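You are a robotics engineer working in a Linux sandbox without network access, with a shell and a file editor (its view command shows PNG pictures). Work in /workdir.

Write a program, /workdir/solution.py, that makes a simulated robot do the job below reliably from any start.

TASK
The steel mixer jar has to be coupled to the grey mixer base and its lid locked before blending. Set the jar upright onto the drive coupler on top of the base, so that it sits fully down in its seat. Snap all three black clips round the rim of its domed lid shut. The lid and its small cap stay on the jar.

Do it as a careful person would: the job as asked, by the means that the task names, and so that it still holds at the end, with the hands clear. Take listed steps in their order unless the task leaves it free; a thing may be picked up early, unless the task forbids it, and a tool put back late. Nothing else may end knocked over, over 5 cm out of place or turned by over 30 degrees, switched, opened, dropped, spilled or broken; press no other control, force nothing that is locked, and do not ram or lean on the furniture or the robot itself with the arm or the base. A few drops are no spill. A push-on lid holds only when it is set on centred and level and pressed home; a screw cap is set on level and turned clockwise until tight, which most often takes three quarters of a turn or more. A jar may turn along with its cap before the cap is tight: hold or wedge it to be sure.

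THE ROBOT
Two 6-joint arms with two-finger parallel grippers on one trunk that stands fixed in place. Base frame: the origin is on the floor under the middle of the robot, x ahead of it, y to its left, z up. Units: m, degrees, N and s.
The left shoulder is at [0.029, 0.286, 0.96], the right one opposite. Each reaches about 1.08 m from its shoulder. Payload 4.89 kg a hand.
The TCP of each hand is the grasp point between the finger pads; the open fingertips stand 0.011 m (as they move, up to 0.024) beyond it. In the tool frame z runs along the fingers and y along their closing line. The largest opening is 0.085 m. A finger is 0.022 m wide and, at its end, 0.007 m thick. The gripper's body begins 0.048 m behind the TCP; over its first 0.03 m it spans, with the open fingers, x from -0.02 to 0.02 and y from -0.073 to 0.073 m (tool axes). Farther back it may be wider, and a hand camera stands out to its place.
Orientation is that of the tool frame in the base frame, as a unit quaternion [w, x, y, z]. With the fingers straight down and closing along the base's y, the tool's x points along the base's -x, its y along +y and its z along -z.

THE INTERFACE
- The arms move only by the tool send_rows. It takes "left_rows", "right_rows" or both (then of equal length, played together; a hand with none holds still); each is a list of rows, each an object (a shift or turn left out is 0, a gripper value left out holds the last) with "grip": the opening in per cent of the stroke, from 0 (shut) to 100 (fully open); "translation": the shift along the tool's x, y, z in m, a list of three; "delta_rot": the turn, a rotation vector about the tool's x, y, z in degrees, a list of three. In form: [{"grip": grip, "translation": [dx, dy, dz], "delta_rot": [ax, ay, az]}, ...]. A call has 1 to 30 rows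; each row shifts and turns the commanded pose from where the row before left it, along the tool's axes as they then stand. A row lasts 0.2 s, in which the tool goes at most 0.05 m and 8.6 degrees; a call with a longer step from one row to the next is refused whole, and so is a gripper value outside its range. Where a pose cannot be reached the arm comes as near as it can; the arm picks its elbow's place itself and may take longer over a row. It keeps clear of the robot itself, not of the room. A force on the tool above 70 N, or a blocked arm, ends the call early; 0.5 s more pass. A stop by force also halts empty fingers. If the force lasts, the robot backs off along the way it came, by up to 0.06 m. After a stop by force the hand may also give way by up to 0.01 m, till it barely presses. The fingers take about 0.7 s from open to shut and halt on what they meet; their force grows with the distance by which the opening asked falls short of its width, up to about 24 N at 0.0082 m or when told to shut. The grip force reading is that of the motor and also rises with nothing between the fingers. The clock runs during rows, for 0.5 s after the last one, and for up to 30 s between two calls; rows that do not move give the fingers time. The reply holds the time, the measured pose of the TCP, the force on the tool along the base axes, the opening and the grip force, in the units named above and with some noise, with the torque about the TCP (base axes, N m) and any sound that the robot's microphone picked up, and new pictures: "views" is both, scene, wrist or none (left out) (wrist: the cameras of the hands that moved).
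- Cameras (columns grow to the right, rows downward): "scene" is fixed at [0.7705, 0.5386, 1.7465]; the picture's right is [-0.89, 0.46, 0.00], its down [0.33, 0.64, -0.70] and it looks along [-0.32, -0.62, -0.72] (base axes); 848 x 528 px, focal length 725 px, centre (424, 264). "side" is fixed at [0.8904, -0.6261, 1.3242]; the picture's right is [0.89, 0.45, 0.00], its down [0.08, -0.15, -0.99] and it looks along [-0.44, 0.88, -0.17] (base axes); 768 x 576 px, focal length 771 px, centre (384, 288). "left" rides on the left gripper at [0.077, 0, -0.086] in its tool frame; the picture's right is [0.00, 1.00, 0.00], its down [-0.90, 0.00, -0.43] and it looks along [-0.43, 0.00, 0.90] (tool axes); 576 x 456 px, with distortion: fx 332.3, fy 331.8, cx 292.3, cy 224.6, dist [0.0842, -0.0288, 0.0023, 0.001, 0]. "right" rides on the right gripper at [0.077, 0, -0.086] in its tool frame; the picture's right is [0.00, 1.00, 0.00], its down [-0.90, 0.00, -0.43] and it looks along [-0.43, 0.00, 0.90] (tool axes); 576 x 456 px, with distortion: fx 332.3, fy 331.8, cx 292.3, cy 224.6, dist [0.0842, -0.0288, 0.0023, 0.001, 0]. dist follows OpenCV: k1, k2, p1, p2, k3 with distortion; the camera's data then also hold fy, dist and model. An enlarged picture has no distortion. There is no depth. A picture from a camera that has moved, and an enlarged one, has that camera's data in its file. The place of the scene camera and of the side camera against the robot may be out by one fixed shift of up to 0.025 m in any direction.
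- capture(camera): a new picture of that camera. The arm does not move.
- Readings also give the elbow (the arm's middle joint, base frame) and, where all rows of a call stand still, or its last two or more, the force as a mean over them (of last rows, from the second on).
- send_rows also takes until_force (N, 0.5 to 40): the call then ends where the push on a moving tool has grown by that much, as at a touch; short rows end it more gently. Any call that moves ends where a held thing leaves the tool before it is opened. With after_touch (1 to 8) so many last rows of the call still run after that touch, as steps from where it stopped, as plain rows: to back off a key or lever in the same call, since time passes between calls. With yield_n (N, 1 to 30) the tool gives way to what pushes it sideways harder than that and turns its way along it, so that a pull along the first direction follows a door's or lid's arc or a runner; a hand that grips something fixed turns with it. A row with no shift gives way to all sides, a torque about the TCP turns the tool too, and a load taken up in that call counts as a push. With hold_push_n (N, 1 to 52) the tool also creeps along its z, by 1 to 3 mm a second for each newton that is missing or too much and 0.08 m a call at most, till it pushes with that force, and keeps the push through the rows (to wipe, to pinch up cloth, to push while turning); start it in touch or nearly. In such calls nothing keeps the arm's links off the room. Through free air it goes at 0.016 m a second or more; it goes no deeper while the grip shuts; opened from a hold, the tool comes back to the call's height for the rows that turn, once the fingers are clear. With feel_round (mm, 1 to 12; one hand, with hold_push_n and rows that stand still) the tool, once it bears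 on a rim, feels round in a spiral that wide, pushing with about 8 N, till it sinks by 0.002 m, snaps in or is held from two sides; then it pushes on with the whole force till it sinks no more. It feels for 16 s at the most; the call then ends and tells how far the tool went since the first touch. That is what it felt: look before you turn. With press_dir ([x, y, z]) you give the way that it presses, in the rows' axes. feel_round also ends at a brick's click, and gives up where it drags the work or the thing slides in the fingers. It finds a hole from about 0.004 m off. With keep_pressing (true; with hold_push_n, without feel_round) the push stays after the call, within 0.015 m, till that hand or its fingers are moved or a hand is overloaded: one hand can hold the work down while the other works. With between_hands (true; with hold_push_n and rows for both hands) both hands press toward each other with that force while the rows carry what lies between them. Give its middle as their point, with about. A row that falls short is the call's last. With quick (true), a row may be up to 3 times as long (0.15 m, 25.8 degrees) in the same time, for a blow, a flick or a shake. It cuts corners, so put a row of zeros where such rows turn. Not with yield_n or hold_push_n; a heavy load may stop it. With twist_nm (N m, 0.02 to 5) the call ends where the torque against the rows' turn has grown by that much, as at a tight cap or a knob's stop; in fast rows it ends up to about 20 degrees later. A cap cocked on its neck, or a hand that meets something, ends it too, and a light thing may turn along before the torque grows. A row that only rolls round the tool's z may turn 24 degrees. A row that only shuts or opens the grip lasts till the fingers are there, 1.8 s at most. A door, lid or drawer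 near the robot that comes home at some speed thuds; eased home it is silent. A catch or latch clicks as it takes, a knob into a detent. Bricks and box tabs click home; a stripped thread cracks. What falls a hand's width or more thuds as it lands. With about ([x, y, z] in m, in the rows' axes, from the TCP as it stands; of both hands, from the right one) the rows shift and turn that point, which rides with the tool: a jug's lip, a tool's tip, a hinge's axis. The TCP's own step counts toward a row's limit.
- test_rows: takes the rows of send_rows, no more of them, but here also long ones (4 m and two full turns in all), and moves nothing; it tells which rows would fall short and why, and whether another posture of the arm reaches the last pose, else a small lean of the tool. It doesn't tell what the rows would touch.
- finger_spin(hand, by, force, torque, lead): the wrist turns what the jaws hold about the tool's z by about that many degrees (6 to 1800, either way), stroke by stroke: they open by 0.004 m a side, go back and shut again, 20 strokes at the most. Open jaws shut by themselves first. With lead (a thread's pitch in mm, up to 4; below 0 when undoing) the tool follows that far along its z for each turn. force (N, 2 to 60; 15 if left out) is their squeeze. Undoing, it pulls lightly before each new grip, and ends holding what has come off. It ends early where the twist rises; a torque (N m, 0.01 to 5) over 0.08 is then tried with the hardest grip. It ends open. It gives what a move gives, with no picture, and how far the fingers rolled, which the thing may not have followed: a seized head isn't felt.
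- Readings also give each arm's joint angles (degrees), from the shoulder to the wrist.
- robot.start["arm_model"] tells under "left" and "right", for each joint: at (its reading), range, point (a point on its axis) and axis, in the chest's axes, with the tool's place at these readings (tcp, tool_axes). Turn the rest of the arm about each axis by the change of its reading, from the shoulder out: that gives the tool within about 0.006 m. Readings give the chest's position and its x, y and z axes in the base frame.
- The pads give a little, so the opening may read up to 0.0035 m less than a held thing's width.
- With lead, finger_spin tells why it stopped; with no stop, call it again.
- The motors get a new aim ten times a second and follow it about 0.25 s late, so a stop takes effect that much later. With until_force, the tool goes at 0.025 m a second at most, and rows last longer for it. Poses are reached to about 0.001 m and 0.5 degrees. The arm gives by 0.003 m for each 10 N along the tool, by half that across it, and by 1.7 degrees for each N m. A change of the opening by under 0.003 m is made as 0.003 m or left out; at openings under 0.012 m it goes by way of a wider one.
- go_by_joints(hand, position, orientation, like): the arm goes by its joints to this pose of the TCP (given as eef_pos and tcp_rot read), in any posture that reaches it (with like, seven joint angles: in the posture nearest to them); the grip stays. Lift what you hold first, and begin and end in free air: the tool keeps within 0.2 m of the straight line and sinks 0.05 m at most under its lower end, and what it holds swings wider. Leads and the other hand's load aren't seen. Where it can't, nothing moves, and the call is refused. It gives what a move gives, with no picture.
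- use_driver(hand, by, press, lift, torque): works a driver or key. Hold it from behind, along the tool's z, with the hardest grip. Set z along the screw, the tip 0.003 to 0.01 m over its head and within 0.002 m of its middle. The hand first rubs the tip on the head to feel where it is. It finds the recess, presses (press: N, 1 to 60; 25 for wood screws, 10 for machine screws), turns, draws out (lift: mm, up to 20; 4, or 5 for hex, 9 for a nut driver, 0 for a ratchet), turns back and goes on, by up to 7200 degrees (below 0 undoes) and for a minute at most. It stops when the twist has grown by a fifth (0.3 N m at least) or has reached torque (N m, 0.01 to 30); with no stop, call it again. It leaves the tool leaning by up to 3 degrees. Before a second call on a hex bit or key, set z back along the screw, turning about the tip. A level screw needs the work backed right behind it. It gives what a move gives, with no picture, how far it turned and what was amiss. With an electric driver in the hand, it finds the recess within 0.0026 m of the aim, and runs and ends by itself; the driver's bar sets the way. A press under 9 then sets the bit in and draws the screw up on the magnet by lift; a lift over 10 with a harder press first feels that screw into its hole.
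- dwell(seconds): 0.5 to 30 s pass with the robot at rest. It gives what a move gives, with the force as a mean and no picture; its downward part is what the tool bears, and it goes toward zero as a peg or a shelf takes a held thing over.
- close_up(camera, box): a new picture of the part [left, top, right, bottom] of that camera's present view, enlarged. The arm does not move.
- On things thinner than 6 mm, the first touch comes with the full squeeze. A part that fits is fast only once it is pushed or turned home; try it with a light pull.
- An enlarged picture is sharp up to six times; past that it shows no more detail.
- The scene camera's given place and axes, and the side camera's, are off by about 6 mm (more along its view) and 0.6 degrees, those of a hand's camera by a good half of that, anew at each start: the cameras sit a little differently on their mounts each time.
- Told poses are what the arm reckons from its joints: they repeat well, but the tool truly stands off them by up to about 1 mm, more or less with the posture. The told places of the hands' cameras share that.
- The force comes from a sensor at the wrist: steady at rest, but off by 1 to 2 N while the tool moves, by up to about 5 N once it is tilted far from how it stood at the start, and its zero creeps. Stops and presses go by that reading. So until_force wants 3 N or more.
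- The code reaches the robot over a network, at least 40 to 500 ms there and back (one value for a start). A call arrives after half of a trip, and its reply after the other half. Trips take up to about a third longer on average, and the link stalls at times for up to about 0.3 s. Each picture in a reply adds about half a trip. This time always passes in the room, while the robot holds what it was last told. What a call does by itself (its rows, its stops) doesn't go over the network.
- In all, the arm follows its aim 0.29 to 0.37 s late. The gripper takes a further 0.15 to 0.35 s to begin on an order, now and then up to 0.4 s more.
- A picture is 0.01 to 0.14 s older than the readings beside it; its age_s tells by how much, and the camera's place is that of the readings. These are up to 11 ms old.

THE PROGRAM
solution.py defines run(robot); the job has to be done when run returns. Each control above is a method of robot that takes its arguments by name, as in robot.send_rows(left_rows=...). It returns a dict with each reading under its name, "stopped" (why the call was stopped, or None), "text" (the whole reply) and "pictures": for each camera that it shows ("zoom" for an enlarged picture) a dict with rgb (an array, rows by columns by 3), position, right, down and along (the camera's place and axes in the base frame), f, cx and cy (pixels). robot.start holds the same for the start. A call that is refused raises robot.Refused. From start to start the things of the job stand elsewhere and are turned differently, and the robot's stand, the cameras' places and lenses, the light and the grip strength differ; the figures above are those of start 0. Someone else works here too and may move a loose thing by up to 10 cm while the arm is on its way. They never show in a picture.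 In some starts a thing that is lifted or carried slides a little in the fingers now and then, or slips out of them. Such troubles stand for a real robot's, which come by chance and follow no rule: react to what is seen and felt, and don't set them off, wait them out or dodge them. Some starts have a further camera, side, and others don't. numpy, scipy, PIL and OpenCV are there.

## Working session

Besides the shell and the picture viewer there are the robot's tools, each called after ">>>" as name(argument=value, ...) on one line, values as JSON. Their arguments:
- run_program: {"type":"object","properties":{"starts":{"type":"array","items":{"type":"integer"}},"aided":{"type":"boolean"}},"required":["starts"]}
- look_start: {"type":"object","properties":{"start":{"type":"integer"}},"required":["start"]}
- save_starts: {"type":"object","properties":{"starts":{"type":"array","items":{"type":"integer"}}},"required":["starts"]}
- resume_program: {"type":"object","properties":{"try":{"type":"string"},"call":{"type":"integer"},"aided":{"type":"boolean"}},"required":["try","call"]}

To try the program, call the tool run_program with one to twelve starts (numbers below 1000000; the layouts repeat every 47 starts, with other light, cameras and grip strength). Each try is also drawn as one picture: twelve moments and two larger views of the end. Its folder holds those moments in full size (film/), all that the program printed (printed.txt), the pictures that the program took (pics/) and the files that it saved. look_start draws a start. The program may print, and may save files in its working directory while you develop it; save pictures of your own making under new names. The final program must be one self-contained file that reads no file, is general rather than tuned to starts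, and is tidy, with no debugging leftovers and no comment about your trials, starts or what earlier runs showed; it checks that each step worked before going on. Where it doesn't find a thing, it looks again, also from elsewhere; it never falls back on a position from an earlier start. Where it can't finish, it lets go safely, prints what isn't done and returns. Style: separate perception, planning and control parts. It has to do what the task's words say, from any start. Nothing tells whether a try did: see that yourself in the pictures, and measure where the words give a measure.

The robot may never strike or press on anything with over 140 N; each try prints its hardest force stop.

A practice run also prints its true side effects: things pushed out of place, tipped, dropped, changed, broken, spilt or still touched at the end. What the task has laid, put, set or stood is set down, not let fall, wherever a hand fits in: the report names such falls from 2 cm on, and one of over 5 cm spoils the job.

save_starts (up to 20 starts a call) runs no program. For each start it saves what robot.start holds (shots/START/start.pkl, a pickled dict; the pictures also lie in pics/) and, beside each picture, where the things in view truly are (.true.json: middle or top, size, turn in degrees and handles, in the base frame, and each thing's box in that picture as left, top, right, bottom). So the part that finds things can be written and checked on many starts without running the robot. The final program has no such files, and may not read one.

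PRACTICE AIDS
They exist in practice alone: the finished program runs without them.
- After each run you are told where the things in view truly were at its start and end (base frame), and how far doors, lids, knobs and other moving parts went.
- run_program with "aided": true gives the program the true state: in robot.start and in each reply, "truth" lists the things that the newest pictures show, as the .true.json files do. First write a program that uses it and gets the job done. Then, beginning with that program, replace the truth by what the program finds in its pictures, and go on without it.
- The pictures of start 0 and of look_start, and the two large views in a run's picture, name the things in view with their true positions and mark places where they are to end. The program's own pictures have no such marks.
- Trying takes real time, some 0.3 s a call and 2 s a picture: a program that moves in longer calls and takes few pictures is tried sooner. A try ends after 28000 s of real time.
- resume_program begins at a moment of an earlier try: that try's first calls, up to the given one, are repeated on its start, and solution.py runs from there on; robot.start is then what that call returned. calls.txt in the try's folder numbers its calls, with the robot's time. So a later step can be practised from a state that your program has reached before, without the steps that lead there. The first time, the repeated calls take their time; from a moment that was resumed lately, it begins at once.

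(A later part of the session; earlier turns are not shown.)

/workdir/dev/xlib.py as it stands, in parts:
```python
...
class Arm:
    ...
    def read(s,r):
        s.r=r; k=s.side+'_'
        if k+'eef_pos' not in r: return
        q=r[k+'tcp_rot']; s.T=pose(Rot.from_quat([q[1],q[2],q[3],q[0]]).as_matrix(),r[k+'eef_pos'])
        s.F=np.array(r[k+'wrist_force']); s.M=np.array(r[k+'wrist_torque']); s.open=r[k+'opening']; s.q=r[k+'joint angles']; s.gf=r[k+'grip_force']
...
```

```bash
cd /workdir && sed -n 800,1183p solution.py
```

```text
    def follow(self, stages, step=0.04, **options):
        """Pass through the stages in rows of at most step; returns whether nothing stopped the hands."""
        path = []
        for last, stage in zip([self.aim, *stages], stages):
            count = max(steps_between(last[side], stage[side], step) for side in stage)
            path += [{side: blend(last[side], stage[side], (i + 1) / count) for side in stage} for i in range(count)]
        return all(self.send(path[i:i + ROWS_PER_CALL], options) for i in range(0, len(path), ROWS_PER_CALL))

    def send(self, stages, options):
        """One row a stage. The robot rounds rows, so each is rounded here and the next one makes up for it."""
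        aim, rows = {side: self.aim[side] for side in stages[0]}, {}
        for stage in stages:
            for side, pose in stage.items():
                shift, turn = relative(aim[side], pose)
                shift, turn = shift.round(4), turn.round(2)
                rows.setdefault(f"{side}_rows", []).append({"translation": shift.tolist(), "delta_rot": turn.tolist()})
                aim[side] = stepped(aim[side], shift, turn)
        stopped = self.note(self.robot.send_rows(**rows, **options))["stopped"]
        self.aim.update({side: self.pose[side] for side in aim} if stopped else aim)
        return not stopped

    def reach(self, stages, step=0.04, **options):
        """Follow stages that end in free air, and make good what is missing; returns whether the hands got there."""
        for _ in range(3):
            if not self.follow(stages, step, **options):
                return False
            stages = stages[-1:]
            missed = [side for side, goal in stages[0].items() if steps_between(self.pose[side], goal, 0.0015, 0.7) > 1]
            if not missed:
                return True
            self.aim.update({side: self.pose[side] for side in missed})
        return False

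    def grip(self, side, opening):
        """Ask for an opening; returns the one that the fingers stop at."""
        self.note(self.robot.send_rows(**{f"{side}_rows": [{"grip": 100.0 * opening / OPEN_WIDTH}]}))
        return self.opening[side]

    def feel(self):
        """Force and torque (six numbers) on each hand at rest."""
        reply = self.note(self.robot.dwell(seconds=0.5))
        return {side: np.concatenate([reply.get(f"{side}_mean force", reply[f"{side}_wrist_force"]),
                                      reply[f"{side}_wrist_torque"]]) for side in SIDES}

    def change_since(self, before, point):
        """What has come to act on both hands together since an earlier feel: force, and moment about a point."""
        now = self.feel()
        changes = [(now[side] - before[side], self.pose[side][:3, 3] - point) for side in SIDES]
        return (sum(change[:3] for change, _ in changes),
                sum(change[3:] + np.cross(lever, change[:3]) for change, lever in changes))


class Forks:
    """Both open hands, moved as one under the jar's rim. Their place is that of the foot of a jar hanging on them."""

    def __init__(self, hands, foot, azimuth):
        self.hands = hands
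        self.home = (foot, azimuth)
        self.foot, self.azimuth = foot - FORK_DROP * UP, azimuth
        self.weight = None      # till the forks have been raised

    def move(self, foot, azimuth=None, step=0.021, gap=FORK_PLAY, **options):
        azimuth = self.azimuth if azimuth is None else azimuth
        way = fork_way((self.foot, foot), (self.azimuth, azimuth), gap)
        self.foot, self.azimuth = foot, azimuth
        return self.hands.follow(way, step, **options)

    def take_up(self):
        """Slide under the rim and raise it a little; returns whether both forks bear their share of the jar."""
        if not self.hands.reach([fork_poses(self.foot, self.azimuth, 0.006)], until_force=TOUCH_FORCE):
            return False
        free = self.hands.feel()
        if not self.hands.follow([fork_poses(self.foot, self.azimuth)], 0.003, until_force=2.5 * TOUCH_FORCE):
            return False
        self.weight = 0.0
        self.move(self.home[0] + 0.015 * UP, step=0.003)
        laden = self.hands.feel()
        shares = [free[side][2] - laden[side][2] for side in SIDES]
        self.weight = sum(shares)
        return JAR_WEIGHT[0] < self.weight < JAR_WEIGHT[1] and min(shares) > 0.2 * self.weight

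    def bear(self, foot, azimuth=None):
        """Carry the jar there; returns whether the forks still have its weight."""
        before = self.hands.feel()
        return self.move(foot, azimuth) and abs(self.hands.change_since(before, foot)[0][2]) < self.weight / 2

    def let_in(self, seat, twist_range, past_teeth):
        """Lower the jar past the seat's lip and the coupler's teeth; returns whether the base then bears it."""
        search, azimuth = SeatSearch(), self.azimuth
        for _ in range(16):
            spot = seat + search.best()
            self.move(spot + ABOVE_LIP * UP, step=0.005)
            hanging = self.hands.feel()
            support, moment = self.lower(spot + PAST_LIP * UP, hanging)
            if support < 0.45:
                break
            search.missed(np.cross(UP, moment))
            self.move(spot + ABOVE_LIP * UP, step=0.003)
        else:
            return False
        for _ in range(6):
            if self.lower(spot + past_teeth * UP, hanging)[0] < 0.6:
                break
            self.ratchet(spot, twist_range)
        self.move(self.foot, azimuth, 0.003)
        return self.lower(spot - FORK_DROP * UP, hanging)[0] > 0.6

    def lower(self, foot, hanging):
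        """Go down gently; returns the share of the weight that something else has taken, and its moment."""
        self.move(foot, step=0.002)
        force, moment = self.hands.change_since(hanging, foot)
        return force[2] / self.weight, moment

    def ratchet(self, spot, twist_range):
        """With the teeth tip on tip, turn the jar back while both couplers follow, and forward while lifted off."""
        self.move(self.foot, twist_range[0], 0.003, gap=-0.0015)
        self.move(self.foot, step=0.003)
        self.move(spot + PAST_LIP * UP, step=0.003)
        self.move(self.foot, twist_range[1], 0.003)

    def put_back(self, height):
        """Set the jar down where it was taken up; away from there, the way leads over the given height."""
        foot, azimuth = self.home
        if self.weight is None:
            return
        if np.linalg.norm(self.foot[:2] - foot[:2]) > 0:
            self.move(np.append(self.foot[:2], height), step=0.005)
            self.move(np.append(foot[:2], height), azimuth)
        self.move(foot - FORK_DROP * UP, step=0.003, until_force=JAR_WEIGHT[1])

    def draw_out(self, stand_off):
        """Go level till the forks are clear of the rim, then back along the fingers."""
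        poses = {side: self.hands.aim[side] for side in SIDES}
        clear = {side: shifted(pose, FORK_CLEAR * unit(pose[:3, 2] * [-1, -1, 0])) for side, pose in poses.items()}
        self.hands.follow([clear], 0.01)
        self.hands.follow([{side: backed(pose, stand_off) for side, pose in clear.items()}], 0.03)


# ---------------------------------------------------------------------------
# The job
# ---------------------------------------------------------------------------

# Directions to look from: tilt from straight down, azimuth from the arm's own side, and roll of the wrist.
SEAT_VIEWS = ((20.0, 0.0, 0.0), (35.0, -60.0, -90.0), (20.0, 0.0, -170.0), (35.0, 60.0, 90.0),
              (15.0, 0.0, 90.0), (15.0, 0.0, -90.0), (30.0, 0.0, 0.0))
JAR_VIEWS = ((0.0, 0.0, 0.0), (18.0, 0.0, 0.0), (15.0, -70.0, -60.0), (15.0, 70.0, 60.0))
# Hand, and middle of its view, for looking about.
SURVEY_SPOTS = (("left", 0.55, 0.05), ("right", 0.45, -0.2), ("left", 0.5, 0.3), ("left", 0.75, 0.15),
                ("right", 0.7, -0.25))
ROUNDS = 12


class Job:
    """The steps of the task, each checked before the next."""

    def __init__(self, robot):
        self.hands = Hands(robot)
        self.eyes = Eyes(robot, self.hands.pose)
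        self.plan = Planner(robot.start, self.eyes.mounts)
        self.looker = None      # the hand whose camera has been calibrated on the seat
        self.doubted = None     # the jar's foot when an approach was last broken off
        self.past_teeth = PAST_TEETH
        self.seated = False

    def work(self):
        self.find_seat()
        for _ in range(ROUNDS):
            jar = self.find_jar()
            self.seated = is_seated(jar, self.plan.seat)
            if not (self.seated and all(self.plan.press_clip(jar, clip) for clip in CLIPS)):
                self.move_jar(jar)
            elif self.shut_clips(jar):
                return
        raise Unfinished("repeated attempts did not get there")

    def undone(self):
        return ("" if self.seated else "the jar is not in its seat, and ") + "the clips are not all shut"

    # Getting about

    def travel(self, side, goal):
        for _ in range(2):
            path = self.plan.transit(side, self.hands.pose, self.hands.opening, goal)
            if path is None:
                raise Unfinished(f"the {side} arm has no clear way")
            if self.hands.reach([{side: pose} for pose in path]):
                return
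        raise Unfinished(f"the {side} arm was held up")

    def park(self, side):
        if steps_between(self.hands.pose[side], self.plan.park(side), 0.01) > 1:
            self.travel(side, self.plan.park(side))

    def bring(self, goals, opening):
        """Bring the hands to their goals one by one, with a hand that has none out of the way."""
        for side in set(SIDES) - set(goals):
            self.park(side)
        for side, goal in goals.items():
            if abs(self.hands.opening[side] - opening) > 0.004:
                self.hands.grip(side, opening)
            self.travel(side, goal)

    def look_down(self, side, target, distance, radius, *direction):
        """A view of so much around the target, or None if the arm cannot get its camera there."""
        pose = self.plan.viewpoint(side, target, distance, *direction)
        if pose is None:
            return None
        self.bring({side: pose}, OPEN_WIDTH)
        return self.eyes.zoom(side, self.hands.pose[side], target, radius)

    # Finding things

    def surveys(self):
        """Wide views of the counter, one after another."""
        yield self.eyes.look("scene")
        for side in SIDES:
            self.park(side)
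        yield self.eyes.look("scene")
        for side, x, y in SURVEY_SPOTS:
            view = self.look_down(side, np.array([x, y, COUNTER_HEIGHT + SEAT_HEIGHT]), 0.48, 1.0, 10.0)
            if view:
                yield view

    def find_seat(self):
        """Measure the seat from several sides, which also shows how the looking camera sits on its mount."""
        for survey in self.surveys():
            rough = spot_seat(survey)
            if rough is None:
                continue
            self.plan.seat, self.plan.jar = rough, self.plan.jar or spot_jar(survey, rough)
            side, sightings = "left" if rough[1] >= 0 else "right", []
            self.eyes.errors[side] = np.eye(4)
            for direction in SEAT_VIEWS:
                view = self.look_down(side, self.plan.seat, 0.28, 0.08 if sightings else 0.13, *direction)
                seen = view and measure_seat(view, self.plan.seat)
                if seen is not None:
                    self.plan.seat = seen
                    sightings.append((view.pose, seen))
                if len(sightings) == 4 or view and not sightings:
                    break
            if len(sightings) >= 3:
                seat, self.eyes.errors[side] = calibrate(sightings)
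                self.looker = side
                self.plan.set_seat(seat)
                return
        raise Unfinished("the base's seat was not found")

    def look_at_jar(self, rough, directions=JAR_VIEWS):
        """The jar as measured from above near where it is thought to be, and the view that showed it."""
        self.plan.jar, misses = rough, 0
        for direction in (directions[0], *directions):
            aim = self.plan.jar
            view = self.look_down(self.looker, aim.foot + RIM_TOP * UP, 0.3, 0.14, *direction)
            jar = view and measure_jar(view, Jar(aim.foot, rough.yaw))
            if jar:
                self.plan.jar = jar
                if jar.yaw is not None and np.linalg.norm(jar.foot - aim.foot) < 0.025:
                    return jar, view
            elif view and (misses := misses + 1) == 3:
                break
        return None, None

    def find_jar(self):
        """Look where the jar is expected; if it is not there, look about."""
        jar = self.plan.jar and self.look_at_jar(self.plan.jar)[0]
        if jar:
            return jar
        for survey in self.surveys():
            rough = spot_jar(survey, self.plan.seat)
            jar = rough and self.look_at_jar(rough)[0]
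            if jar:
                return jar
        raise Unfinished("the jar was not found standing upright")

    def close_in(self, jar, stages):
        """Go gently through the stages while the hands' cameras show the jar where it was; else go back.

        A jar that they doubted before, and that has been measured in the same place since, is taken on trust.
        """
        trusted = self.doubted is not None and np.linalg.norm(jar.foot - self.doubted) < 0.003
        self.doubted = None
        for stage in stages:
            if not (self.hands.reach([stage], until_force=TOUCH_FORCE)
                    and (trusted or any(jar_in_place(self.eyes.look(side), jar) for side in stage))):
                self.hands.follow(stages[:1], 0.02)
                self.doubted, self.plan.jar = jar.foot, Jar(jar.foot)
                return False
        return True

    # Seating the jar

    def move_jar(self, jar):
        """Carry the jar into its seat, or else turn it so that it can be carried."""
        carry = self.plan.carries(jar.foot)(jar.yaw)
        swing = None if carry else self.plan.swing(jar)
        if carry:
            self.carry_jar(jar, carry)
        elif swing:
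            self.turn_jar(jar, swing)
        else:
            raise Unfinished("the jar stands where the hands cannot take it")

    def turn_jar(self, jar, swing):
        side, poses = swing.side, swing.poses
        stages = [{side: backed(poses[0], distance)} for distance in (STAND_OFF, 0.1)]
        self.bring(stages[0], PINCH_OPENING)
        if not self.close_in(jar, stages):
            return
        self.plan.jar = Jar(jar.foot)
        try:
            if (self.hands.reach([{side: poses[0]}], until_force=TOUCH_FORCE)
                    and abs(self.hands.grip(side, 0.0) - HANDLE_WIDTH) < 0.005
                    and self.hands.follow([{side: pose} for pose in poses])):
                self.plan.jar = swing.result
        finally:
            self.hands.grip(side, PINCH_OPENING)
            self.hands.follow([{side: backed(self.hands.aim[side], STAND_OFF)}], 0.03)

    def carry_jar(self, jar, carry):
        """Fork the jar, carry it over and let it into its seat; if it will not go in, put it back."""
        seat, height = self.plan.seat, self.plan.seat[2] + CARRY_HEIGHT
        stages = [fork_stand_off(jar.foot, carry.take, distance)
                  for distance in (STAND_OFF, 0.07, STAND_OFF_ON_BASE) if distance <= carry.stand_off]
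        self.bring(stages[0], OPEN_WIDTH)
        if not self.close_in(jar, stages):
            return
        if not (self.seated or self.plan.on_counter(jar.foot)):
            self.past_teeth = max(self.past_teeth - 0.0015, 0.0)    # it had felt seated, so feel deeper
        forks, arrived, placed = Forks(self.hands, jar.foot, carry.take), False, False
        try:
            arrived = (forks.take_up() and forks.bear(np.append(jar.foot[:2], height))
                       and forks.bear(np.append(seat[:2], height), carry.put))
            placed = arrived and forks.let_in(seat, self.plan.twist_range(carry.put), self.past_teeth)
        finally:
            if not placed:
                forks.put_back(height)
            forks.draw_out(STAND_OFF_ON_BASE if placed else carry.stand_off)
        if placed:
            self.plan.jar = Jar(seat, jar.yaw + carry.put - carry.take)
        elif arrived and self.plan.on_counter(jar.foot):
            self.find_seat()

    # Shutting the clips

    def shut_clips(self, jar):
        """Press each clip till it has clicked and lies flat; returns whether all do, with the jar still seated."""
        shut = set()
        for attempt in range(3):
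            shut |= {clip for clip in CLIPS if clip not in shut and self.press_clip(jar, clip, 0.0015 * attempt)}
            jar, view = self.look_at_jar(jar, JAR_VIEWS[attempt:])
            if jar is None or not is_seated(jar, self.plan.seat):
                return False
            standing = open_clips(view, jar)
            shut -= standing
            if len(shut) == len(CLIPS):
                break
        return not standing

    def press_clip(self, jar, clip, depth):
        """Swing a clip down and press it home; returns whether it was heard to click."""
        press = self.plan.press_clip(jar, clip, depth)
        if press is None:
            return False
        side, stroke = press
        self.bring({side: stroke[0]}, 0.0)
        self.hands.sounds.clear()
        try:
            self.hands.follow([{side: pose} for pose in stroke[:-2]], 0.005)
        finally:
            self.hands.follow([{side: pose} for pose in stroke[-2:]], 0.01)
        return any("click" in sound for sound in self.hands.sounds)


def run(robot):
    job = Job(robot)
    try:
        job.work()
    except (Unfinished, robot.Refused) as trouble:
        print(f"Not done: {job.undone()} ({trouble}).")
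    for side in SIDES:
        try:
            job.park(side)
        except (Unfinished, robot.Refused) as trouble:
            print(f"The {side} hand stays where it is ({trouble}).")
```

```bash
cd /workdir && python3 - <<'EOF'
import ast, re, collections
src = open('solution.py').read()
tree = ast.parse(src)
defs = []
for n in ast.walk(tree):
    if isinstance(n,(ast.FunctionDef,ast.ClassDef)): defs.append(n.name)
for n in tree.body:
    if isinstance(n, ast.Assign):
        for t in n.targets:
            for m in ast.walk(t):
                if isinstance(m, ast.Name): defs.append(m.id)
for d in sorted(set(defs)):
    c = len(re.findall(r'\b'+re.escape(d)+r'\b', src))
    if c < 2: print('unused?', d, c)
print('max line', max(map(len, src.splitlines())))
print([w for w in ('open(', 'imwrite', 'truth', 'pickle', 'spy', 'start 0', 'trial') if w in src])
EOF
md5sum solution.py; cp solution.py dev/final_candidate_1.py
```

```text
unused? run 1
max line 120
[]
04aede60cba4f9c5622a590942f09b3e  solution.py
```

>>> run_program(starts=[30,31,32,33,34,35])

```text
start 30: the program ran to its end; ended at 222 s after 79 calls; force stops 0; side effects: none; picture: runs/028_start30/film.png
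truly, at the start (base frame, m): steel mixer jar middle [0.488, 0.101, 0.986], turned 80.0 degrees; mixer jar seat top [0.7, 0.1, 1.08], turned -90.0 degrees; lid clip middle [0.437, 0.02, 1.094], turned to 95.0 degrees (shut 0.0, open 95.0); lid clip middle [0.565, 0.079, 1.094], turned to 95.0 degrees (shut 0.0, open 95.0); lid clip middle [0.452, 0.158, 1.094], turned to 95.0 degrees (shut 0.0, open 95.0); small feed cap middle [0.485, 0.085, 1.165], turned 80.0 degrees; domed lid middle [0.485, 0.085, 1.111], turned 80.0 degrees; overload reset button middle [0.645, 0.039, 1.032], slid to -0.0 (shut 0.0, open 0.003); drive coupler middle [0.7, 0.1, 1.075], turned to -0.0 degrees (shut 0.0, open 360.0); speed dial middle [0.612, 0.053, 0.97], turned to 0.0 degrees (shut 0.0, open 120.0); small glass middle [0.615, -0.075, 0.931], turned -90.0 degrees
truly, at the end (base frame, m): steel mixer jar middle [0.684, 0.107, 1.166], turned 157.0 degrees; mixer jar seat top [0.7, 0.1, 1.08], turned -90.0 degrees; lid clip middle [0.751, 0.039, 1.259], turned to -0.0 degrees (shut 0.0, open 95.0); lid clip middle [0.722, 0.177, 1.259], turned to -0.0 degrees (shut 0.0, open 95.0); lid clip middle [0.62, 0.085, 1.259], turned to -0.0 degrees (shut 0.0, open 95.0)
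truly, parts that move: lid clip turns from 0 (shut) to 95 (open) degrees: 95 at the start, 95 to 95 on the way, 95 at the end; lid clip turns from 0 (shut) to 95 (open) degrees: 95 at the start, 95 to 95 on the way, 95 at the end; lid clip turns from 0 (shut) to 95 (open) degrees: 95 at the start, 95 to 95 on the way, 95 at the end; overload reset button slides from 0 (shut) to 3 (open) mm: -0 at the start, -0 to -0 on the way, -0 at the end; drive coupler turns from 0 (shut) to 360 (open) degrees: -0 at the start, -0 to 4.2 on the way, 4.2 at the end; speed dial turns from 0 (shut) to 120 (open) degrees: 0 at the start, 0 to 0 on the way, 0 at the end; top drawer slides from 0 (shut) to 475 (open) mm: 0 at the start, 0 to 0 on the way, 0 at the end; lid clip turns from 0 (shut) to 95 (open) degrees: 95 at the start, 95 to 95 on the way, 95 at the end

start 31: the program ran to its end; ended at 196 s after 70 calls; force stops 0; side effects: none; picture: runs/028_start31/film.png
truly, at the start (base frame, m): steel mixer jar middle [0.453, 0.1, 0.986], turned -160.0 degrees; mixer jar seat top [0.7, 0.1, 1.08], turned -90.0 degrees; lid clip middle [0.548, 0.096, 1.094], turned to 95.0 degrees (shut 0.0, open 95.0); lid clip middle [0.433, 0.177, 1.094], turned to 95.0 degrees (shut 0.0, open 95.0); lid clip middle [0.421, 0.04, 1.094], turned to 95.0 degrees (shut 0.0, open 95.0); small feed cap middle [0.468, 0.105, 1.165], turned -160.0 degrees; domed lid middle [0.468, 0.105, 1.111], turned -160.0 degrees; overload reset button middle [0.645, 0.039, 1.032], slid to -0.0 (shut 0.0, open 0.003); speed dial middle [0.612, 0.053, 0.97], turned to 0.0 degrees (shut 0.0, open 120.0); drive coupler middle [0.7, 0.1, 1.075], turned to -0.0 degrees (shut 0.0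, open 360.0); small glass middle [0.615, -0.075, 0.931], turned -90.0 degrees; peeled garlic clove middle [0.597, -0.176, 0.912], turned -167.0 degrees; peeled garlic clove middle [0.612, -0.163, 0.913], turned 144.0 degrees; peeled garlic clove middle [0.603, -0.198, 0.912], turned -104.0 degrees; dip dish middle [0.615, -0.185, 0.913], turned -90.0 degrees; peeled garlic clove middle [0.626, -0.173, 0.913], turned 80.0 degrees
truly, at the end (base frame, m): steel mixer jar middle [0.685, 0.098, 1.166], turned -174.0 degrees; lid clip middle [0.776, 0.072, 1.259], turned to -0.0 degrees (shut 0.0, open 95.0); lid clip middle [0.683, 0.178, 1.259], turned to -0.0 degrees (shut 0.0, open 95.0); lid clip middle [0.639, 0.047, 1.259], turned to -0.0 degrees (shut 0.0, open 95.0)
truly, parts that move: lid clip turns from 0 (shut) to 95 (open) degrees: 95 at the start, 95 to 95 on the way, 95 at the end; lid clip turns from 0 (shut) to 95 (open) degrees: 95 at the start, 95 to 95 on the way, 95 at the end; lid clip turns from 0 (shut) to 95 (open) degrees: 95 at the start, 95 to 95 on the way, 95 at the end; overload reset button slides from 0 (shut) to 3 (open) mm: -0 at the start, -0 to -0 on the way, -0 at the end; speed dial turns from 0 (shut) to 120 (open) degrees: 0 at the start, 0 to 0 on the way, 0 at the end; drive coupler turns from 0 (shut) to 360 (open) degrees: -0 at the start, -0 to 39.5 on the way, 39.5 at the end; lid clip turns from 0 (shut) to 95 (open) degrees: 95 at the start, 95 to 95 on the way, 95 at the end; lid clip turns from 0 (shut) to 95 (open) degrees: 95 at the start, 95 to 95 on the way, 95 at the end

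start 32: the program ran to its end; ended at 206 s after 79 calls; force stops 0; side effects: none; picture: runs/028_start32/film.png
truly, at the start (base frame, m): steel mixer jar middle [0.486, 0.165, 0.986], turned 128.0 degrees; mixer jar seat top [0.75, 0.2, 1.08], turned -90.0 degrees; lid clip middle [0.512, 0.073, 1.094], turned to 95.0 degrees (shut 0.0, open 95.0); lid clip middle [0.554, 0.208, 1.094], turned to 95.0 degrees (shut 0.0, open 95.0); lid clip middle [0.42, 0.177, 1.094], turned to 95.0 degrees (shut 0.0, open 95.0); small feed cap middle [0.496, 0.152, 1.165], turned 128.0 degrees; domed lid middle [0.496, 0.152, 1.111], turned 128.0 degrees; overload reset button middle [0.695, 0.139, 1.032], slid to -0.0 (shut 0.0, open 0.003)
truly, at the end (base frame, m): steel mixer jar middle [0.736, 0.206, 1.166], turned 156.0 degrees; mixer jar seat top [0.75, 0.2, 1.08], turned -90.0 degrees; lid clip middle [0.803, 0.138, 1.259], turned to -0.0 degrees (shut 0.0, open 95.0); lid clip middle [0.775, 0.276, 1.259], turned to -0.0 degrees (shut 0.0, open 95.0); lid clip middle [0.672, 0.184, 1.259], turned to -0.0 degrees (shut 0.0, open 95.0)
truly, parts that move: lid clip turns from 0 (shut) to 95 (open) degrees: 95 at the start, 95 to 95 on the way, 95 at the end; lid clip turns from 0 (shut) to 95 (open) degrees: 95 at the start, 95 to 95 on the way, 95 at the end; lid clip turns from 0 (shut) to 95 (open) degrees: 95 at the start, 95 to 95 on the way, 95 at the end; overload reset button slides from 0 (shut) to 3 (open) mm: -0 at the start, -0 to -0 on the way, -0 at the end; drive coupler turns from 0 (shut) to 360 (open) degrees: -0 at the start, -0 to 4.1 on the way, 2 at the end; speed dial turns from 0 (shut) to 120 (open) degrees: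 0 at the start, 0 to 0 on the way, 0 at the end; top drawer slides from 0 (shut) to 475 (open) mm: 0 at the start, 0 to 0 on the way, 0 at the end; lid clip turns from 0 (shut) to 95 (open) degrees: 95 at the start, 95 to 95 on the way, 95 at the end

start 33: the program ran to its end; ended at 200 s after 81 calls; force stops 0; side effects: none; picture: runs/028_start33/film.png
truly, at the start (base frame, m): steel mixer jar middle [0.48, -0.005, 0.986], turned 60.0 degrees; mixer jar seat top [0.75, 0.15, 1.08], turned -90.0 degrees; lid clip middle [0.406, -0.064, 1.094], turned to 95.0 degrees (shut 0.0, open 95.0); lid clip middle [0.546, -0.051, 1.094], turned to 95.0 degrees (shut 0.0, open 95.0); lid clip middle [0.466, 0.061, 1.094], turned to 95.0 degrees (shut 0.0, open 95.0); small feed cap middle [0.472, -0.019, 1.165], turned 60.0 degrees; domed lid middle [0.472, -0.019, 1.111], turned 60.0 degrees
truly, at the end (base frame, m): steel mixer jar middle [0.763, 0.158, 1.166], turned 36.0 degrees; mixer jar seat top [0.75, 0.15, 1.08], turned -90.0 degrees; lid clip middle [0.671, 0.134, 1.259], turned to -0.0 degrees (shut 0.0, open 95.0); lid clip middle [0.804, 0.09, 1.259], turned to -0.0 degrees (shut 0.0, open 95.0); lid clip middle [0.776, 0.225, 1.259], turned to -0.0 degrees (shut 0.0, open 95.0)
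truly, parts that move: lid clip turns from 0 (shut) to 95 (open) degrees: 95 at the start, 95 to 95 on the way, 95 at the end; lid clip turns from 0 (shut) to 95 (open) degrees: 95 at the start, 95 to 95 on the way, 95 at the end; lid clip turns from 0 (shut) to 95 (open) degrees: 95 at the start, 95 to 95 on the way, 95 at the end; drive coupler turns from 0 (shut) to 360 (open) degrees: -0 at the start, -0 to 5.2 on the way, 5.2 at the end; overload reset button slides from 0 (shut) to 3 (open) mm: -0 at the start, -0 to -0 on the way, -0 at the end; speed dial turns from 0 (shut) to 120 (open) degrees: 0 at the start, 0 to 0 on the way, 0 at the end; lid clip turns from 0 (shut) to 95 (open) degrees: 95 at the start, 95 to 95 on the way, 95 at the end; lid clip turns from 0 (shut) to 95 (open) degrees: 95 at the start, 95 to 95 on the way, 95 at the end

start 34: the program ran to its end; ended at 174 s after 76 calls; force stops 0; side effects: none; picture: runs/028_start34/film.png
truly, at the start (base frame, m): steel mixer jar middle [0.435, 0.127, 0.986], turned -50.0 degrees; mixer jar seat top [0.7, 0.15, 1.08], turned -90.0 degrees; lid clip middle [0.405, 0.217, 1.094], turned to 95.0 degrees (shut 0.0, open 95.0); lid clip middle [0.37, 0.081, 1.094], turned to 95.0 degrees (shut 0.0, open 95.0); lid clip middle [0.502, 0.118, 1.094], turned to 95.0 degrees (shut 0.0, open 95.0); small feed cap middle [0.425, 0.139, 1.165], turned -50.0 degrees; domed lid middle [0.425, 0.139, 1.111], turned -50.0 degrees; overload reset button middle [0.646, 0.089, 1.032], slid to -0.0 (shut 0.0, open 0.003); speed dial middle [0.612, 0.103, 0.97], turned to 0.0 degrees (shut 0.0, open 120.0); drive coupler middle [0.7, 0.15, 1.075], turned to -0.0 degrees (shut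 0.0, open 360.0); small glass middle [0.615, -0.025, 0.931], turned -90.0 degrees
truly, at the end (base frame, m): steel mixer jar middle [0.708, 0.135, 1.166], turned -57.0 degrees; mixer jar seat top [0.7, 0.15, 1.08], turned -90.0 degrees; lid clip middle [0.69, 0.228, 1.274], turned to 95.0 degrees (shut 0.0, open 95.0); lid clip middle [0.637, 0.098, 1.274], turned to 95.0 degrees (shut 0.0, open 95.0); lid clip middle [0.774, 0.117, 1.274], turned to 95.0 degrees (shut 0.0, open 95.0)
truly, parts that move: lid clip turns from 0 (shut) to 95 (open) degrees: 95 at the start, 95 to 95 on the way, 95 at the end; lid clip turns from 0 (shut) to 95 (open) degrees: 95 at the start, 95 to 95 on the way, 95 at the end; lid clip turns from 0 (shut) to 95 (open) degrees: 95 at the start, 95 to 95 on the way, 95 at the end; overload reset button slides from 0 (shut) to 3 (open) mm: -0 at the start, -0 to -0 on the way, -0 at the end; speed dial turns from 0 (shut) to 120 (open) degrees: 0 at the start, 0 to 0 on the way, -0 at the end; drive coupler turns from 0 (shut) to 360 (open) degrees: -0 at the start, -17.8 to -0 on the way, -17.8 at the end; lid clip turns from 0 (shut) to 95 (open) degrees: 95 at the start, 95 to 95 on the way, 95 at the end; lid clip turns from 0 (shut) to 95 (open) degrees: 95 at the start, 95 to 95 on the way, 95 at the end
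Not done: the clips are not all shut (the jar stands where the hands cannot take it).

start 35: the program ran to its end; ended at 183 s after 71 calls; force stops 0; side effects: none; picture: runs/028_start35/film.png
truly, at the start (base frame, m): steel mixer jar middle [0.464, 0.077, 0.986], turned 1.0 degrees; mixer jar seat top [0.75, 0.2, 1.08], turned -90.0 degrees; lid clip middle [0.376, 0.111, 1.094], turned to 95.0 degrees (shut 0.0, open 95.0); lid clip middle [0.458, -0.003, 1.094], turned to 95.0 degrees (shut 0.0, open 95.0); lid clip middle [0.514, 0.123, 1.094], turned to 95.0 degrees (shut 0.0, open 95.0); small feed cap middle [0.448, 0.077, 1.165], turned 1.0 degrees; domed lid middle [0.448, 0.077, 1.111], turned 1.0 degrees; overload reset button middle [0.696, 0.139, 1.032], slid to -0.0 (shut 0.0, open 0.003); drive coupler middle [0.75, 0.2, 1.075], turned to -0.0 degrees (shut 0.0, open 360.0); speed dial middle [0.662, 0.153, 0.97], turned to 0.0 degrees (shut 0.0, open 120.0); mixer grinder middle [0.75, 0.2, 0.998], turned -90.0 degrees
truly, at the end (base frame, m): steel mixer jar middle [0.765, 0.202, 1.166], turned 13.0 degrees; mixer jar seat top [0.75, 0.2, 1.08], turned -90.0 degrees; lid clip middle [0.671, 0.216, 1.259], turned to -0.0 degrees (shut 0.0, open 95.0); lid clip middle [0.777, 0.123, 1.259], turned to -0.0 degrees (shut 0.0, open 95.0); lid clip middle [0.803, 0.258, 1.259], turned to -0.0 degrees (shut 0.0, open 95.0)
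truly, parts that move: lid clip turns from 0 (shut) to 95 (open) degrees: 95 at the start, 95 to 95 on the way, 95 at the end; lid clip turns from 0 (shut) to 95 (open) degrees: 95 at the start, 95 to 95 on the way, 95 at the end; lid clip turns from 0 (shut) to 95 (open) degrees: 95 at the start, 95 to 95 on the way, 95 at the end; overload reset button slides from 0 (shut) to 3 (open) mm: -0 at the start, -0 to -0 on the way, -0 at the end; drive coupler turns from 0 (shut) to 360 (open) degrees: -0 at the start, -13.2 to -0 on the way, -3.6 at the end; speed dial turns from 0 (shut) to 120 (open) degrees: 0 at the start, 0 to 0 on the way, -0 at the end; lid clip turns from 0 (shut) to 95 (open) degrees: 95 at the start, 95 to 95 on the way, 95 at the end; lid clip turns from 0 (shut) to 95 (open) degrees: 95 at the start, 95 to 95 on the way, 95 at the end
```

View /workdir/runs/028_start34/film.png

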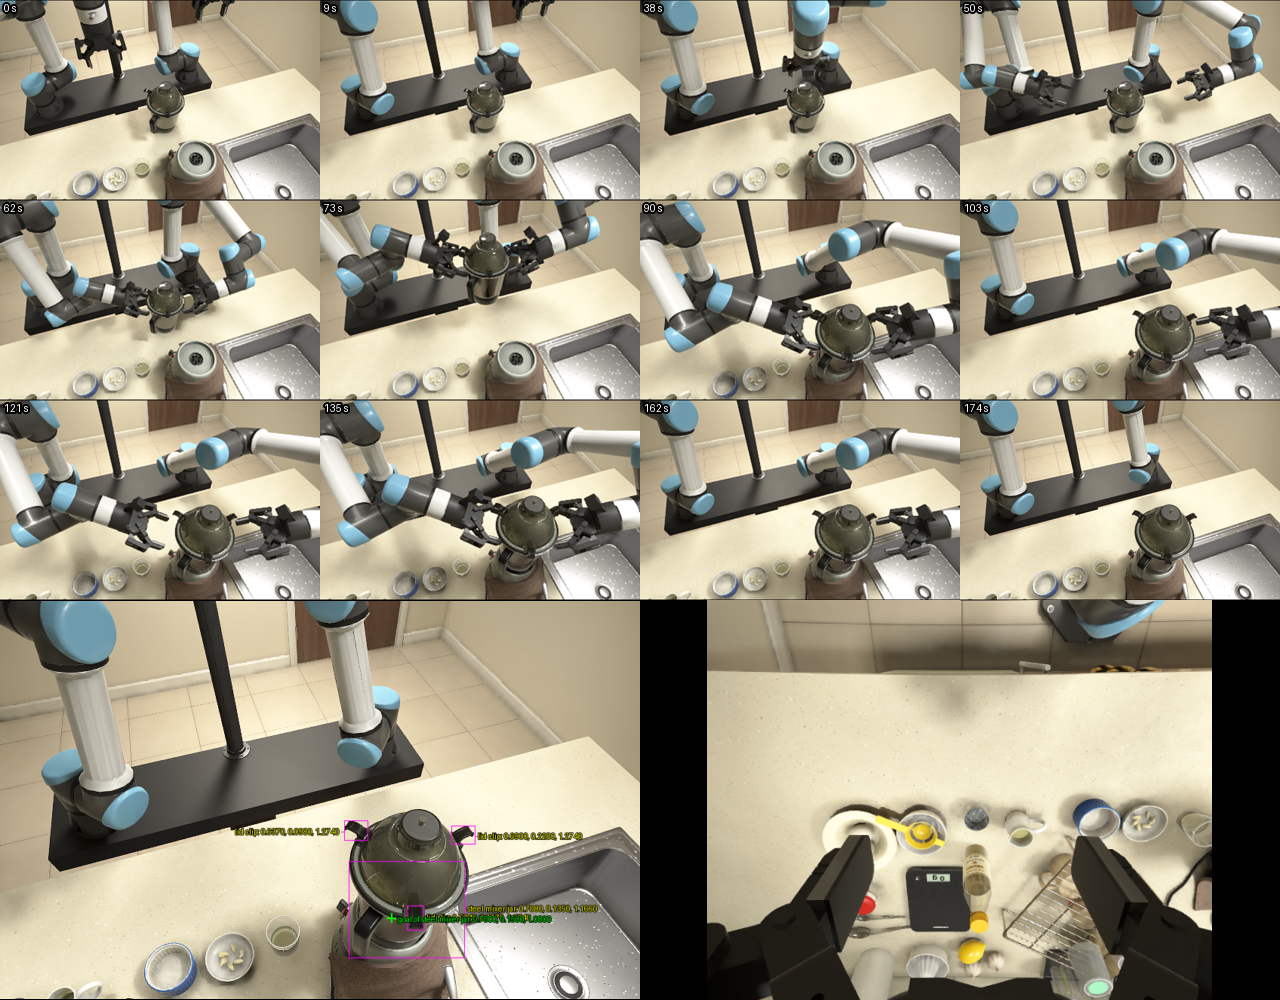

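```bash
cd /workdir && ls runs/028_start34 runs/028_start34/pics && cut -c1-200 runs/028_start34/calls.txt && ls dev && cat dev/spy.py dev/mk.sh
```

```text
runs/028_start34:
calls.txt
film
film.png
pics
printed.txt
solution.py

runs/028_start34/pics:
000_left.json
000_left.png
000_right.json
000_right.png
000_scene.json
000_scene.png
000_side.json
000_side.png
001_scene.json
001_scene.png
005_zoom.json
005_zoom.png
008_zoom.json
008_zoom.png
010_zoom.json
010_zoom.png
014_zoom.json
014_zoom.png
017_zoom.json
017_zoom.png
023_left.json
023_left.png
026_left.json
026_left.png
028_left.json
028_left.png
061_zoom.json
061_zoom.png
067_left.json
067_left.png
097_zoom.json
097_zoom.png
1 0.2 s capture
2 8.6 s send_rows
3 12.9 s send_rows
4 13.1 s close_up
5 16.9 s send_rows
6 17.2 s close_up
7 21.6 s send_rows
8 21.9 s close_up
9 29.6 s send_rows
10 31.1 s send_rows
11 31.3 s close_up
12 38.4 s send_rows
13 38.7 s close_up
14 44.1 s send_rows
15 49.6 s send_rows
16 50.7 s send_rows
17 50.9 s capture
18 55.3 s send_rows
19 55.5 s capture
20 59.1 s send_rows
21 59.3 s capture
22 62.2 s send_rows
23 63.4 s dwell
24 64.7 s send_rows
25 67.2 s send_rows
26 68.4 s dwell
27 69.6 s dwell
28 72.7 s send_rows
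29 74.0 s dwell
30 75.2 s dwell
31 78.8 s send_rows
32 80.0 s dwell
33 81.6 s send_rows
34 82.8 s dwell
35 84.5 s send_rows
36 85.7 s dwell
37 87.6 s send_rows
38 88.8 s dwell
39 89.8 s send_rows
40 92.1 s send_rows
41 93.3 s dwell
42 95.0 s send_rows
43 96.1 s send_rows
44 102.9 s send_rows
45 107.9 s send_rows
46 108.1 s close_up
47 114.1 s send_rows
48 120.9 s send_rows
49 121.9 s send_rows
50 122.2 s capture
51 125.0 s send_rows
52 126.2 s dwell
53 127.5 s send_rows
54 130.3 s send_rows
55 131.6 s dwell
56 132.8 s dwell
57 134.1 s send_rows
58 135.3 s dwell
59 136.5 s dwell
60 137.6 s send_rows
61 138.8 s dwell
62 140.7 s send_rows
63 141.9 s dwell
64 143.6 s send_rows
65 144.8 s dwell
66 146.9 s send_rows
67 148.1 s dwell
68 149.2 s send_rows
69 151.5 s send_rows
70 152.7 s dwell
71 154.4 s send_rows
72 155.5 s send_rows
73 162.3 s send_rows
74 167.3 s send_rows
75 167.5 s close_up
76 174.0 s send_rows
a.png
arm_try.py
b.png
build.sh
f1.py
f2.py
faults.py
final_candidate_1.py
jarviews.py
m_scene0.png
m_scene1.png
m_scene2.png
mc1.txt
mc2.txt
mk.sh
mont.py
place.pkl
placerows.pkl
plan_dbg.py
plan_dbg2.py
plan_mc.py
plan_test.py
recs.py
rect.py
spy.py
stub.py
summ.py
t1.py
t10.py
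t11.py
t12.py
t13.py
t14.py
t15.py
t16.py
t17.py
t18.py
t19.py
t2.py
t20.py
t21.py
t22.py
t23.py
t24.py
t25.py
t3.py
t4.py
t5.py
t6.py
t7.py
t8.py
t9.py
table.py
x1.py
x2.py
x3.py
x4.py
x5.py
x6.py
x7.py
x8.py
xbase.py
xlib.py
yawrows.pkl


import pickle as _pickle, traceback as _tb
np.set_printoptions(precision=4, suppress=True, linewidth=170)
def thing(tr,name): return [t for t in tr or [] if t['name']==name]
class Spy:
    def __init__(s,robot): s.r=robot; s.start=robot.start; s.Refused=robot.Refused; s.last=robot.start; s.truth=robot.start.get('truth')
    def __getattr__(s,k):
        f=getattr(s.r,k)
        def g(**kw):
            r=f(**kw); s.last=r
            if r.get('pictures'): s.truth=r.get('truth')
            if r.get('stopped') or r.get('heard') not in (None,'click'): print('   !',k,r.get('time_s'),r.get('stopped'),r.get('heard'))
            return r
        return g
REC=[]; G={}
def true_jar(tr):
    l=thing(tr,'domed lid')
    return Jar(np.array(l[0]['centre'])-0.211*UP,l[0]['yaw']) if l else None
def record(tag,view,**kw):
    REC.append(dict(tag=tag,picture=view.picture,pose=view.pose,truth=G['spy'].truth,seat=G.get('seat'),**kw))
def trace(cls,name,fmt=None):
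    f=getattr(cls,name) if cls else globals()[name]
    def g(*a,**k):
        r=f(*a,**k)
        try:
            t=fmt(a,r) if fmt else ''
            if t is not None: print(name,t,end='; ')
        except Exception as e: print(name,'trace',e)
        return r
    setattr(cls,name,g) if cls else globals().__setitem__(name,g)
def sh(j): return None if not j else '%s %s'%((j.foot*1000).round(1),None if j.yaw is None else round(float(wrap(j.yaw)),1))
_me=match_edges
def match_edges(*a):
    r=_me(*a); G['m']=r; return r
trace(Job,'turn_jar',lambda a,r:'%s %.0f'%(a[2].side,a[2].result.yaw-a[1].yaw))
trace(Forks,'take_up',lambda a,r:'%s %s %s'%(a[0].azimuth,r,a[0].weight and round(a[0].weight,1)))
trace(Forks,'bear',lambda a,r:None if r else 'LOST')
trace(Forks,'ratchet',lambda a,r:'')
trace(Forks,'put_back',lambda a,r:'')
trace(Forks,'let_in',lambda a,r:'%s %s'%(r,((a[0].foot-a[1])*1000)[:2]))
trace(Job,'press_clip',lambda a,r:None if r else (a[2],r))
trace(SeatSearch,'missed',lambda a,r:'%.0f'%atan2(a[1][1],a[1][0]))
trace(None,'spot_seat',lambda a,r:record('survey',a[0]) or '%.2f'%G['m'][1])
trace(None,'spot_jar',lambda a,r:sh(r) or 'NONE')
trace(None,'measure_seat',lambda a,r:record('seat',a[0]) or (None if r is not None else 'NONE'))
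trace(None,'calibrate',lambda a,r:'%s'%(r[0]*1000).round(1))
trace(None,'measure_jar',lambda a,r:record('jar',a[0]) or '%.2f %s'%(G['m'][1],sh(r)))
trace(None,'jar_in_place',lambda a,r:record('place',a[0],jar=(a[1].foot,a[1].yaw),m=G['m']) or (None if r else 'NO %.2f %s'%(G['m'][1],((G['m'][0]-a[1].foot)*1000).round())))
trace(None,'open_clips',lambda a,r:r)
_run=run
def run(robot):
    spy=G['spy']=Spy(robot)
    s=thing(spy.truth,'mixer jar seat'); G['seat']=np.array(s[0]['top']) if s else None
    try: _run(spy)
    finally: _pickle.dump(REC,open('rec.pkl','wb'))
#!/bin/bash
cd /workdir; cat src/[0-9]*.py dev/spy.py "$@" > solution.py; python3 -c "import solution"
```

```bash
cd /workdir && cat dev/stub.py | head -40; cat dev/plan_mc.py; cat runs/028_start34/pics/061_zoom.json; ls shots | tr '\n' ' '
```

```text
RNG=np.random.default_rng(5)
def spot_seat(view): record('survey',view); return G['seat']+[0.01,-0.01,0]
def spot_jar(view,level):
    record('survey',view); j=true_jar(G['spy'].truth)
    return None if j is None or abs(j.foot[2]-level)>0.05 else j.foot+[0.01,0.005,0]
def measure_seat(view,guess): record('seat',view); return G['seat']
def calibrate(s): return G['seat'],np.eye(4)
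def measure_jar(view,rough):
    record('jar',view); j=true_jar(G['spy'].truth); print('   jar',sh(j),[t['tilt'] for t in thing(G['spy'].truth,'domed lid')],[t['now'] for t in thing(G['spy'].truth,'lid clip')]); return j
def jar_in_place(view,jar):
    record('place',view,jar=(jar.foot,jar.yaw)); j=true_jar(G['spy'].truth); ok=j is not None and np.linalg.norm(j.foot-jar.foot)<0.006
    if not ok: print('   MOVED',sh(j),'camera at',np.linalg.norm(view.place-jar.foot-0.1*UP))
    return ok
def clip_stands_out(view,jar,clip): return any(t['now']>5 for t in thing(G['spy'].truth,'lid clip'))
import sys
from plan_test import *
rng=np.random.default_rng(int(sys.argv[1])); N=int(sys.argv[2])
def sim(seat,jar):
    pose={s:P.park(s) for s in SIDES}; op={s:OPEN_WIDTH for s in SIDES}; log=[]; rows=0
    def go(side,goal,tag):
        nonlocal rows
        if goal is None: raise Unfinished('no goal '+tag)
        path=P.transit(side,pose,op,goal)
        if path is None: raise Unfinished('no path '+tag)
        pose[side]=goal; rows+=len(path)
    def bring(side,goal,tag):
        go(OTHER[side],P.park(OTHER[side]),'park before '+tag); go(side,goal,tag)
    P.jar=jar
    for k in range(5):
        bring('left',P.viewpoint('left',P.jar.foot+RIM_TOP*UP,0.3),'view')
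        c=P.carries(P.jar.foot)(P.jar.yaw)
        if c: break
        sw=P.swing(P.jar)
        if sw is None: raise Unfinished('no swing')
        log.append('%s%d/%d'%(sw.side[0],sw.result.yaw-P.jar.yaw,1000*np.linalg.norm(sw.result.foot-P.jar.foot)))
        op[sw.side]=PINCH_OPENING; bring(sw.side,backed(sw.poses[0],STAND_OFF),'pinch'); pose[sw.side]=backed(sw.poses[-1],STAND_OFF); P.jar=sw.result; op[sw.side]=OPEN_WIDTH
    else: raise Unfinished('loop '+str(log))
    st=fork_stand_off(P.jar.foot,c.take,c.stand_off)
    for s in SIDES: go(s,st[s],'fork'+s)
    high=seat+CARRY_HEIGHT*UP
    way=fork_way((np.append(P.jar.foot[:2],high[2]),high),(c.take,c.put),FORK_PLAY)
    m=min(P.arms[s].margin(P.arms[s].joints(w[s])) for w in way for s in SIDES)
    if m<0: log.append('margin%d'%m)
    pose.update(fork_stand_off(seat,c.put,STAND_OFF_ON_BASE)); P.jar=Jar(seat,P.jar.yaw+c.put-c.take+rng.uniform(-5,5))
    bring('left',P.viewpoint('left',seat+RIM_TOP*UP,0.3),'seated view')
    for i in range(3):
        pr=P.press_clip(P.jar,i)
        if pr is None: raise Unfinished('no press')
        op[pr[0]]=0; bring(pr[0],pr[1][0],'press'); pose[pr[0]]=pr[1][-1]
    bring('left',P.viewpoint('left',seat+RIM_TOP*UP,0.3),'last view'); go('left',P.park('left'),'end')
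    return log,c.take,c.put,rows
for seat in ([0.8,0.2,1.08],[0.8,0.1,1.08],[0.7,0.1,1.08],[0.7,0.2,1.08]):
    P.jar=None; P.set_seat(np.array(seat)); print(seat,P.twist_range(95),P.fork_azimuths(P.seat,SEAT_DEPTH)[[0,-1]])
    for n in range(N):
        xy=np.array([seat[0]-rng.uniform(0.245,0.345),rng.uniform(-0.25,0.2)])
        if rng.random()<0.85: xy+=rng.uniform(0.04,0.1)*radial(rng.uniform(0,360))[:2]
        if xy[0]<seat[0]-0.37 or np.linalg.norm(xy-seat[:2])<0.19: continue
        jar=Jar(np.array([*xy,0.9]),rng.uniform(-180,180)); t=time.time()
        try: r=sim(P.seat,jar)
        except Unfinished as e: r='FAIL %s'%e
        print('  ',(xy*100).round(1),round(jar.yaw),str(r).replace('np.float64',''),round(time.time()-t,1),flush=True)
{"position": [0.6735, 0.1621, 1.5548], "right": [-0.7082, -0.7051, -0.0354], "down": [-0.7054, 0.7088, -0.0057], "along": [0.0291, 0.021, -0.9993], "f": 494.3, "cx": 288.8, "cy": 270.0, "age_s": 0.04}0 1 10 11 12 13 14 15 16 17 18 19 2 20 21 22 23 24 25 26 27 28 29 3 4 5 6 7 8 9 
```

>>> save_starts(starts=[34])

```text
shots/34: start.pkl, pics/000_scene.true.json, pics/000_right.true.json, pics/000_left.true.json, pics/000_side.true.json
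```

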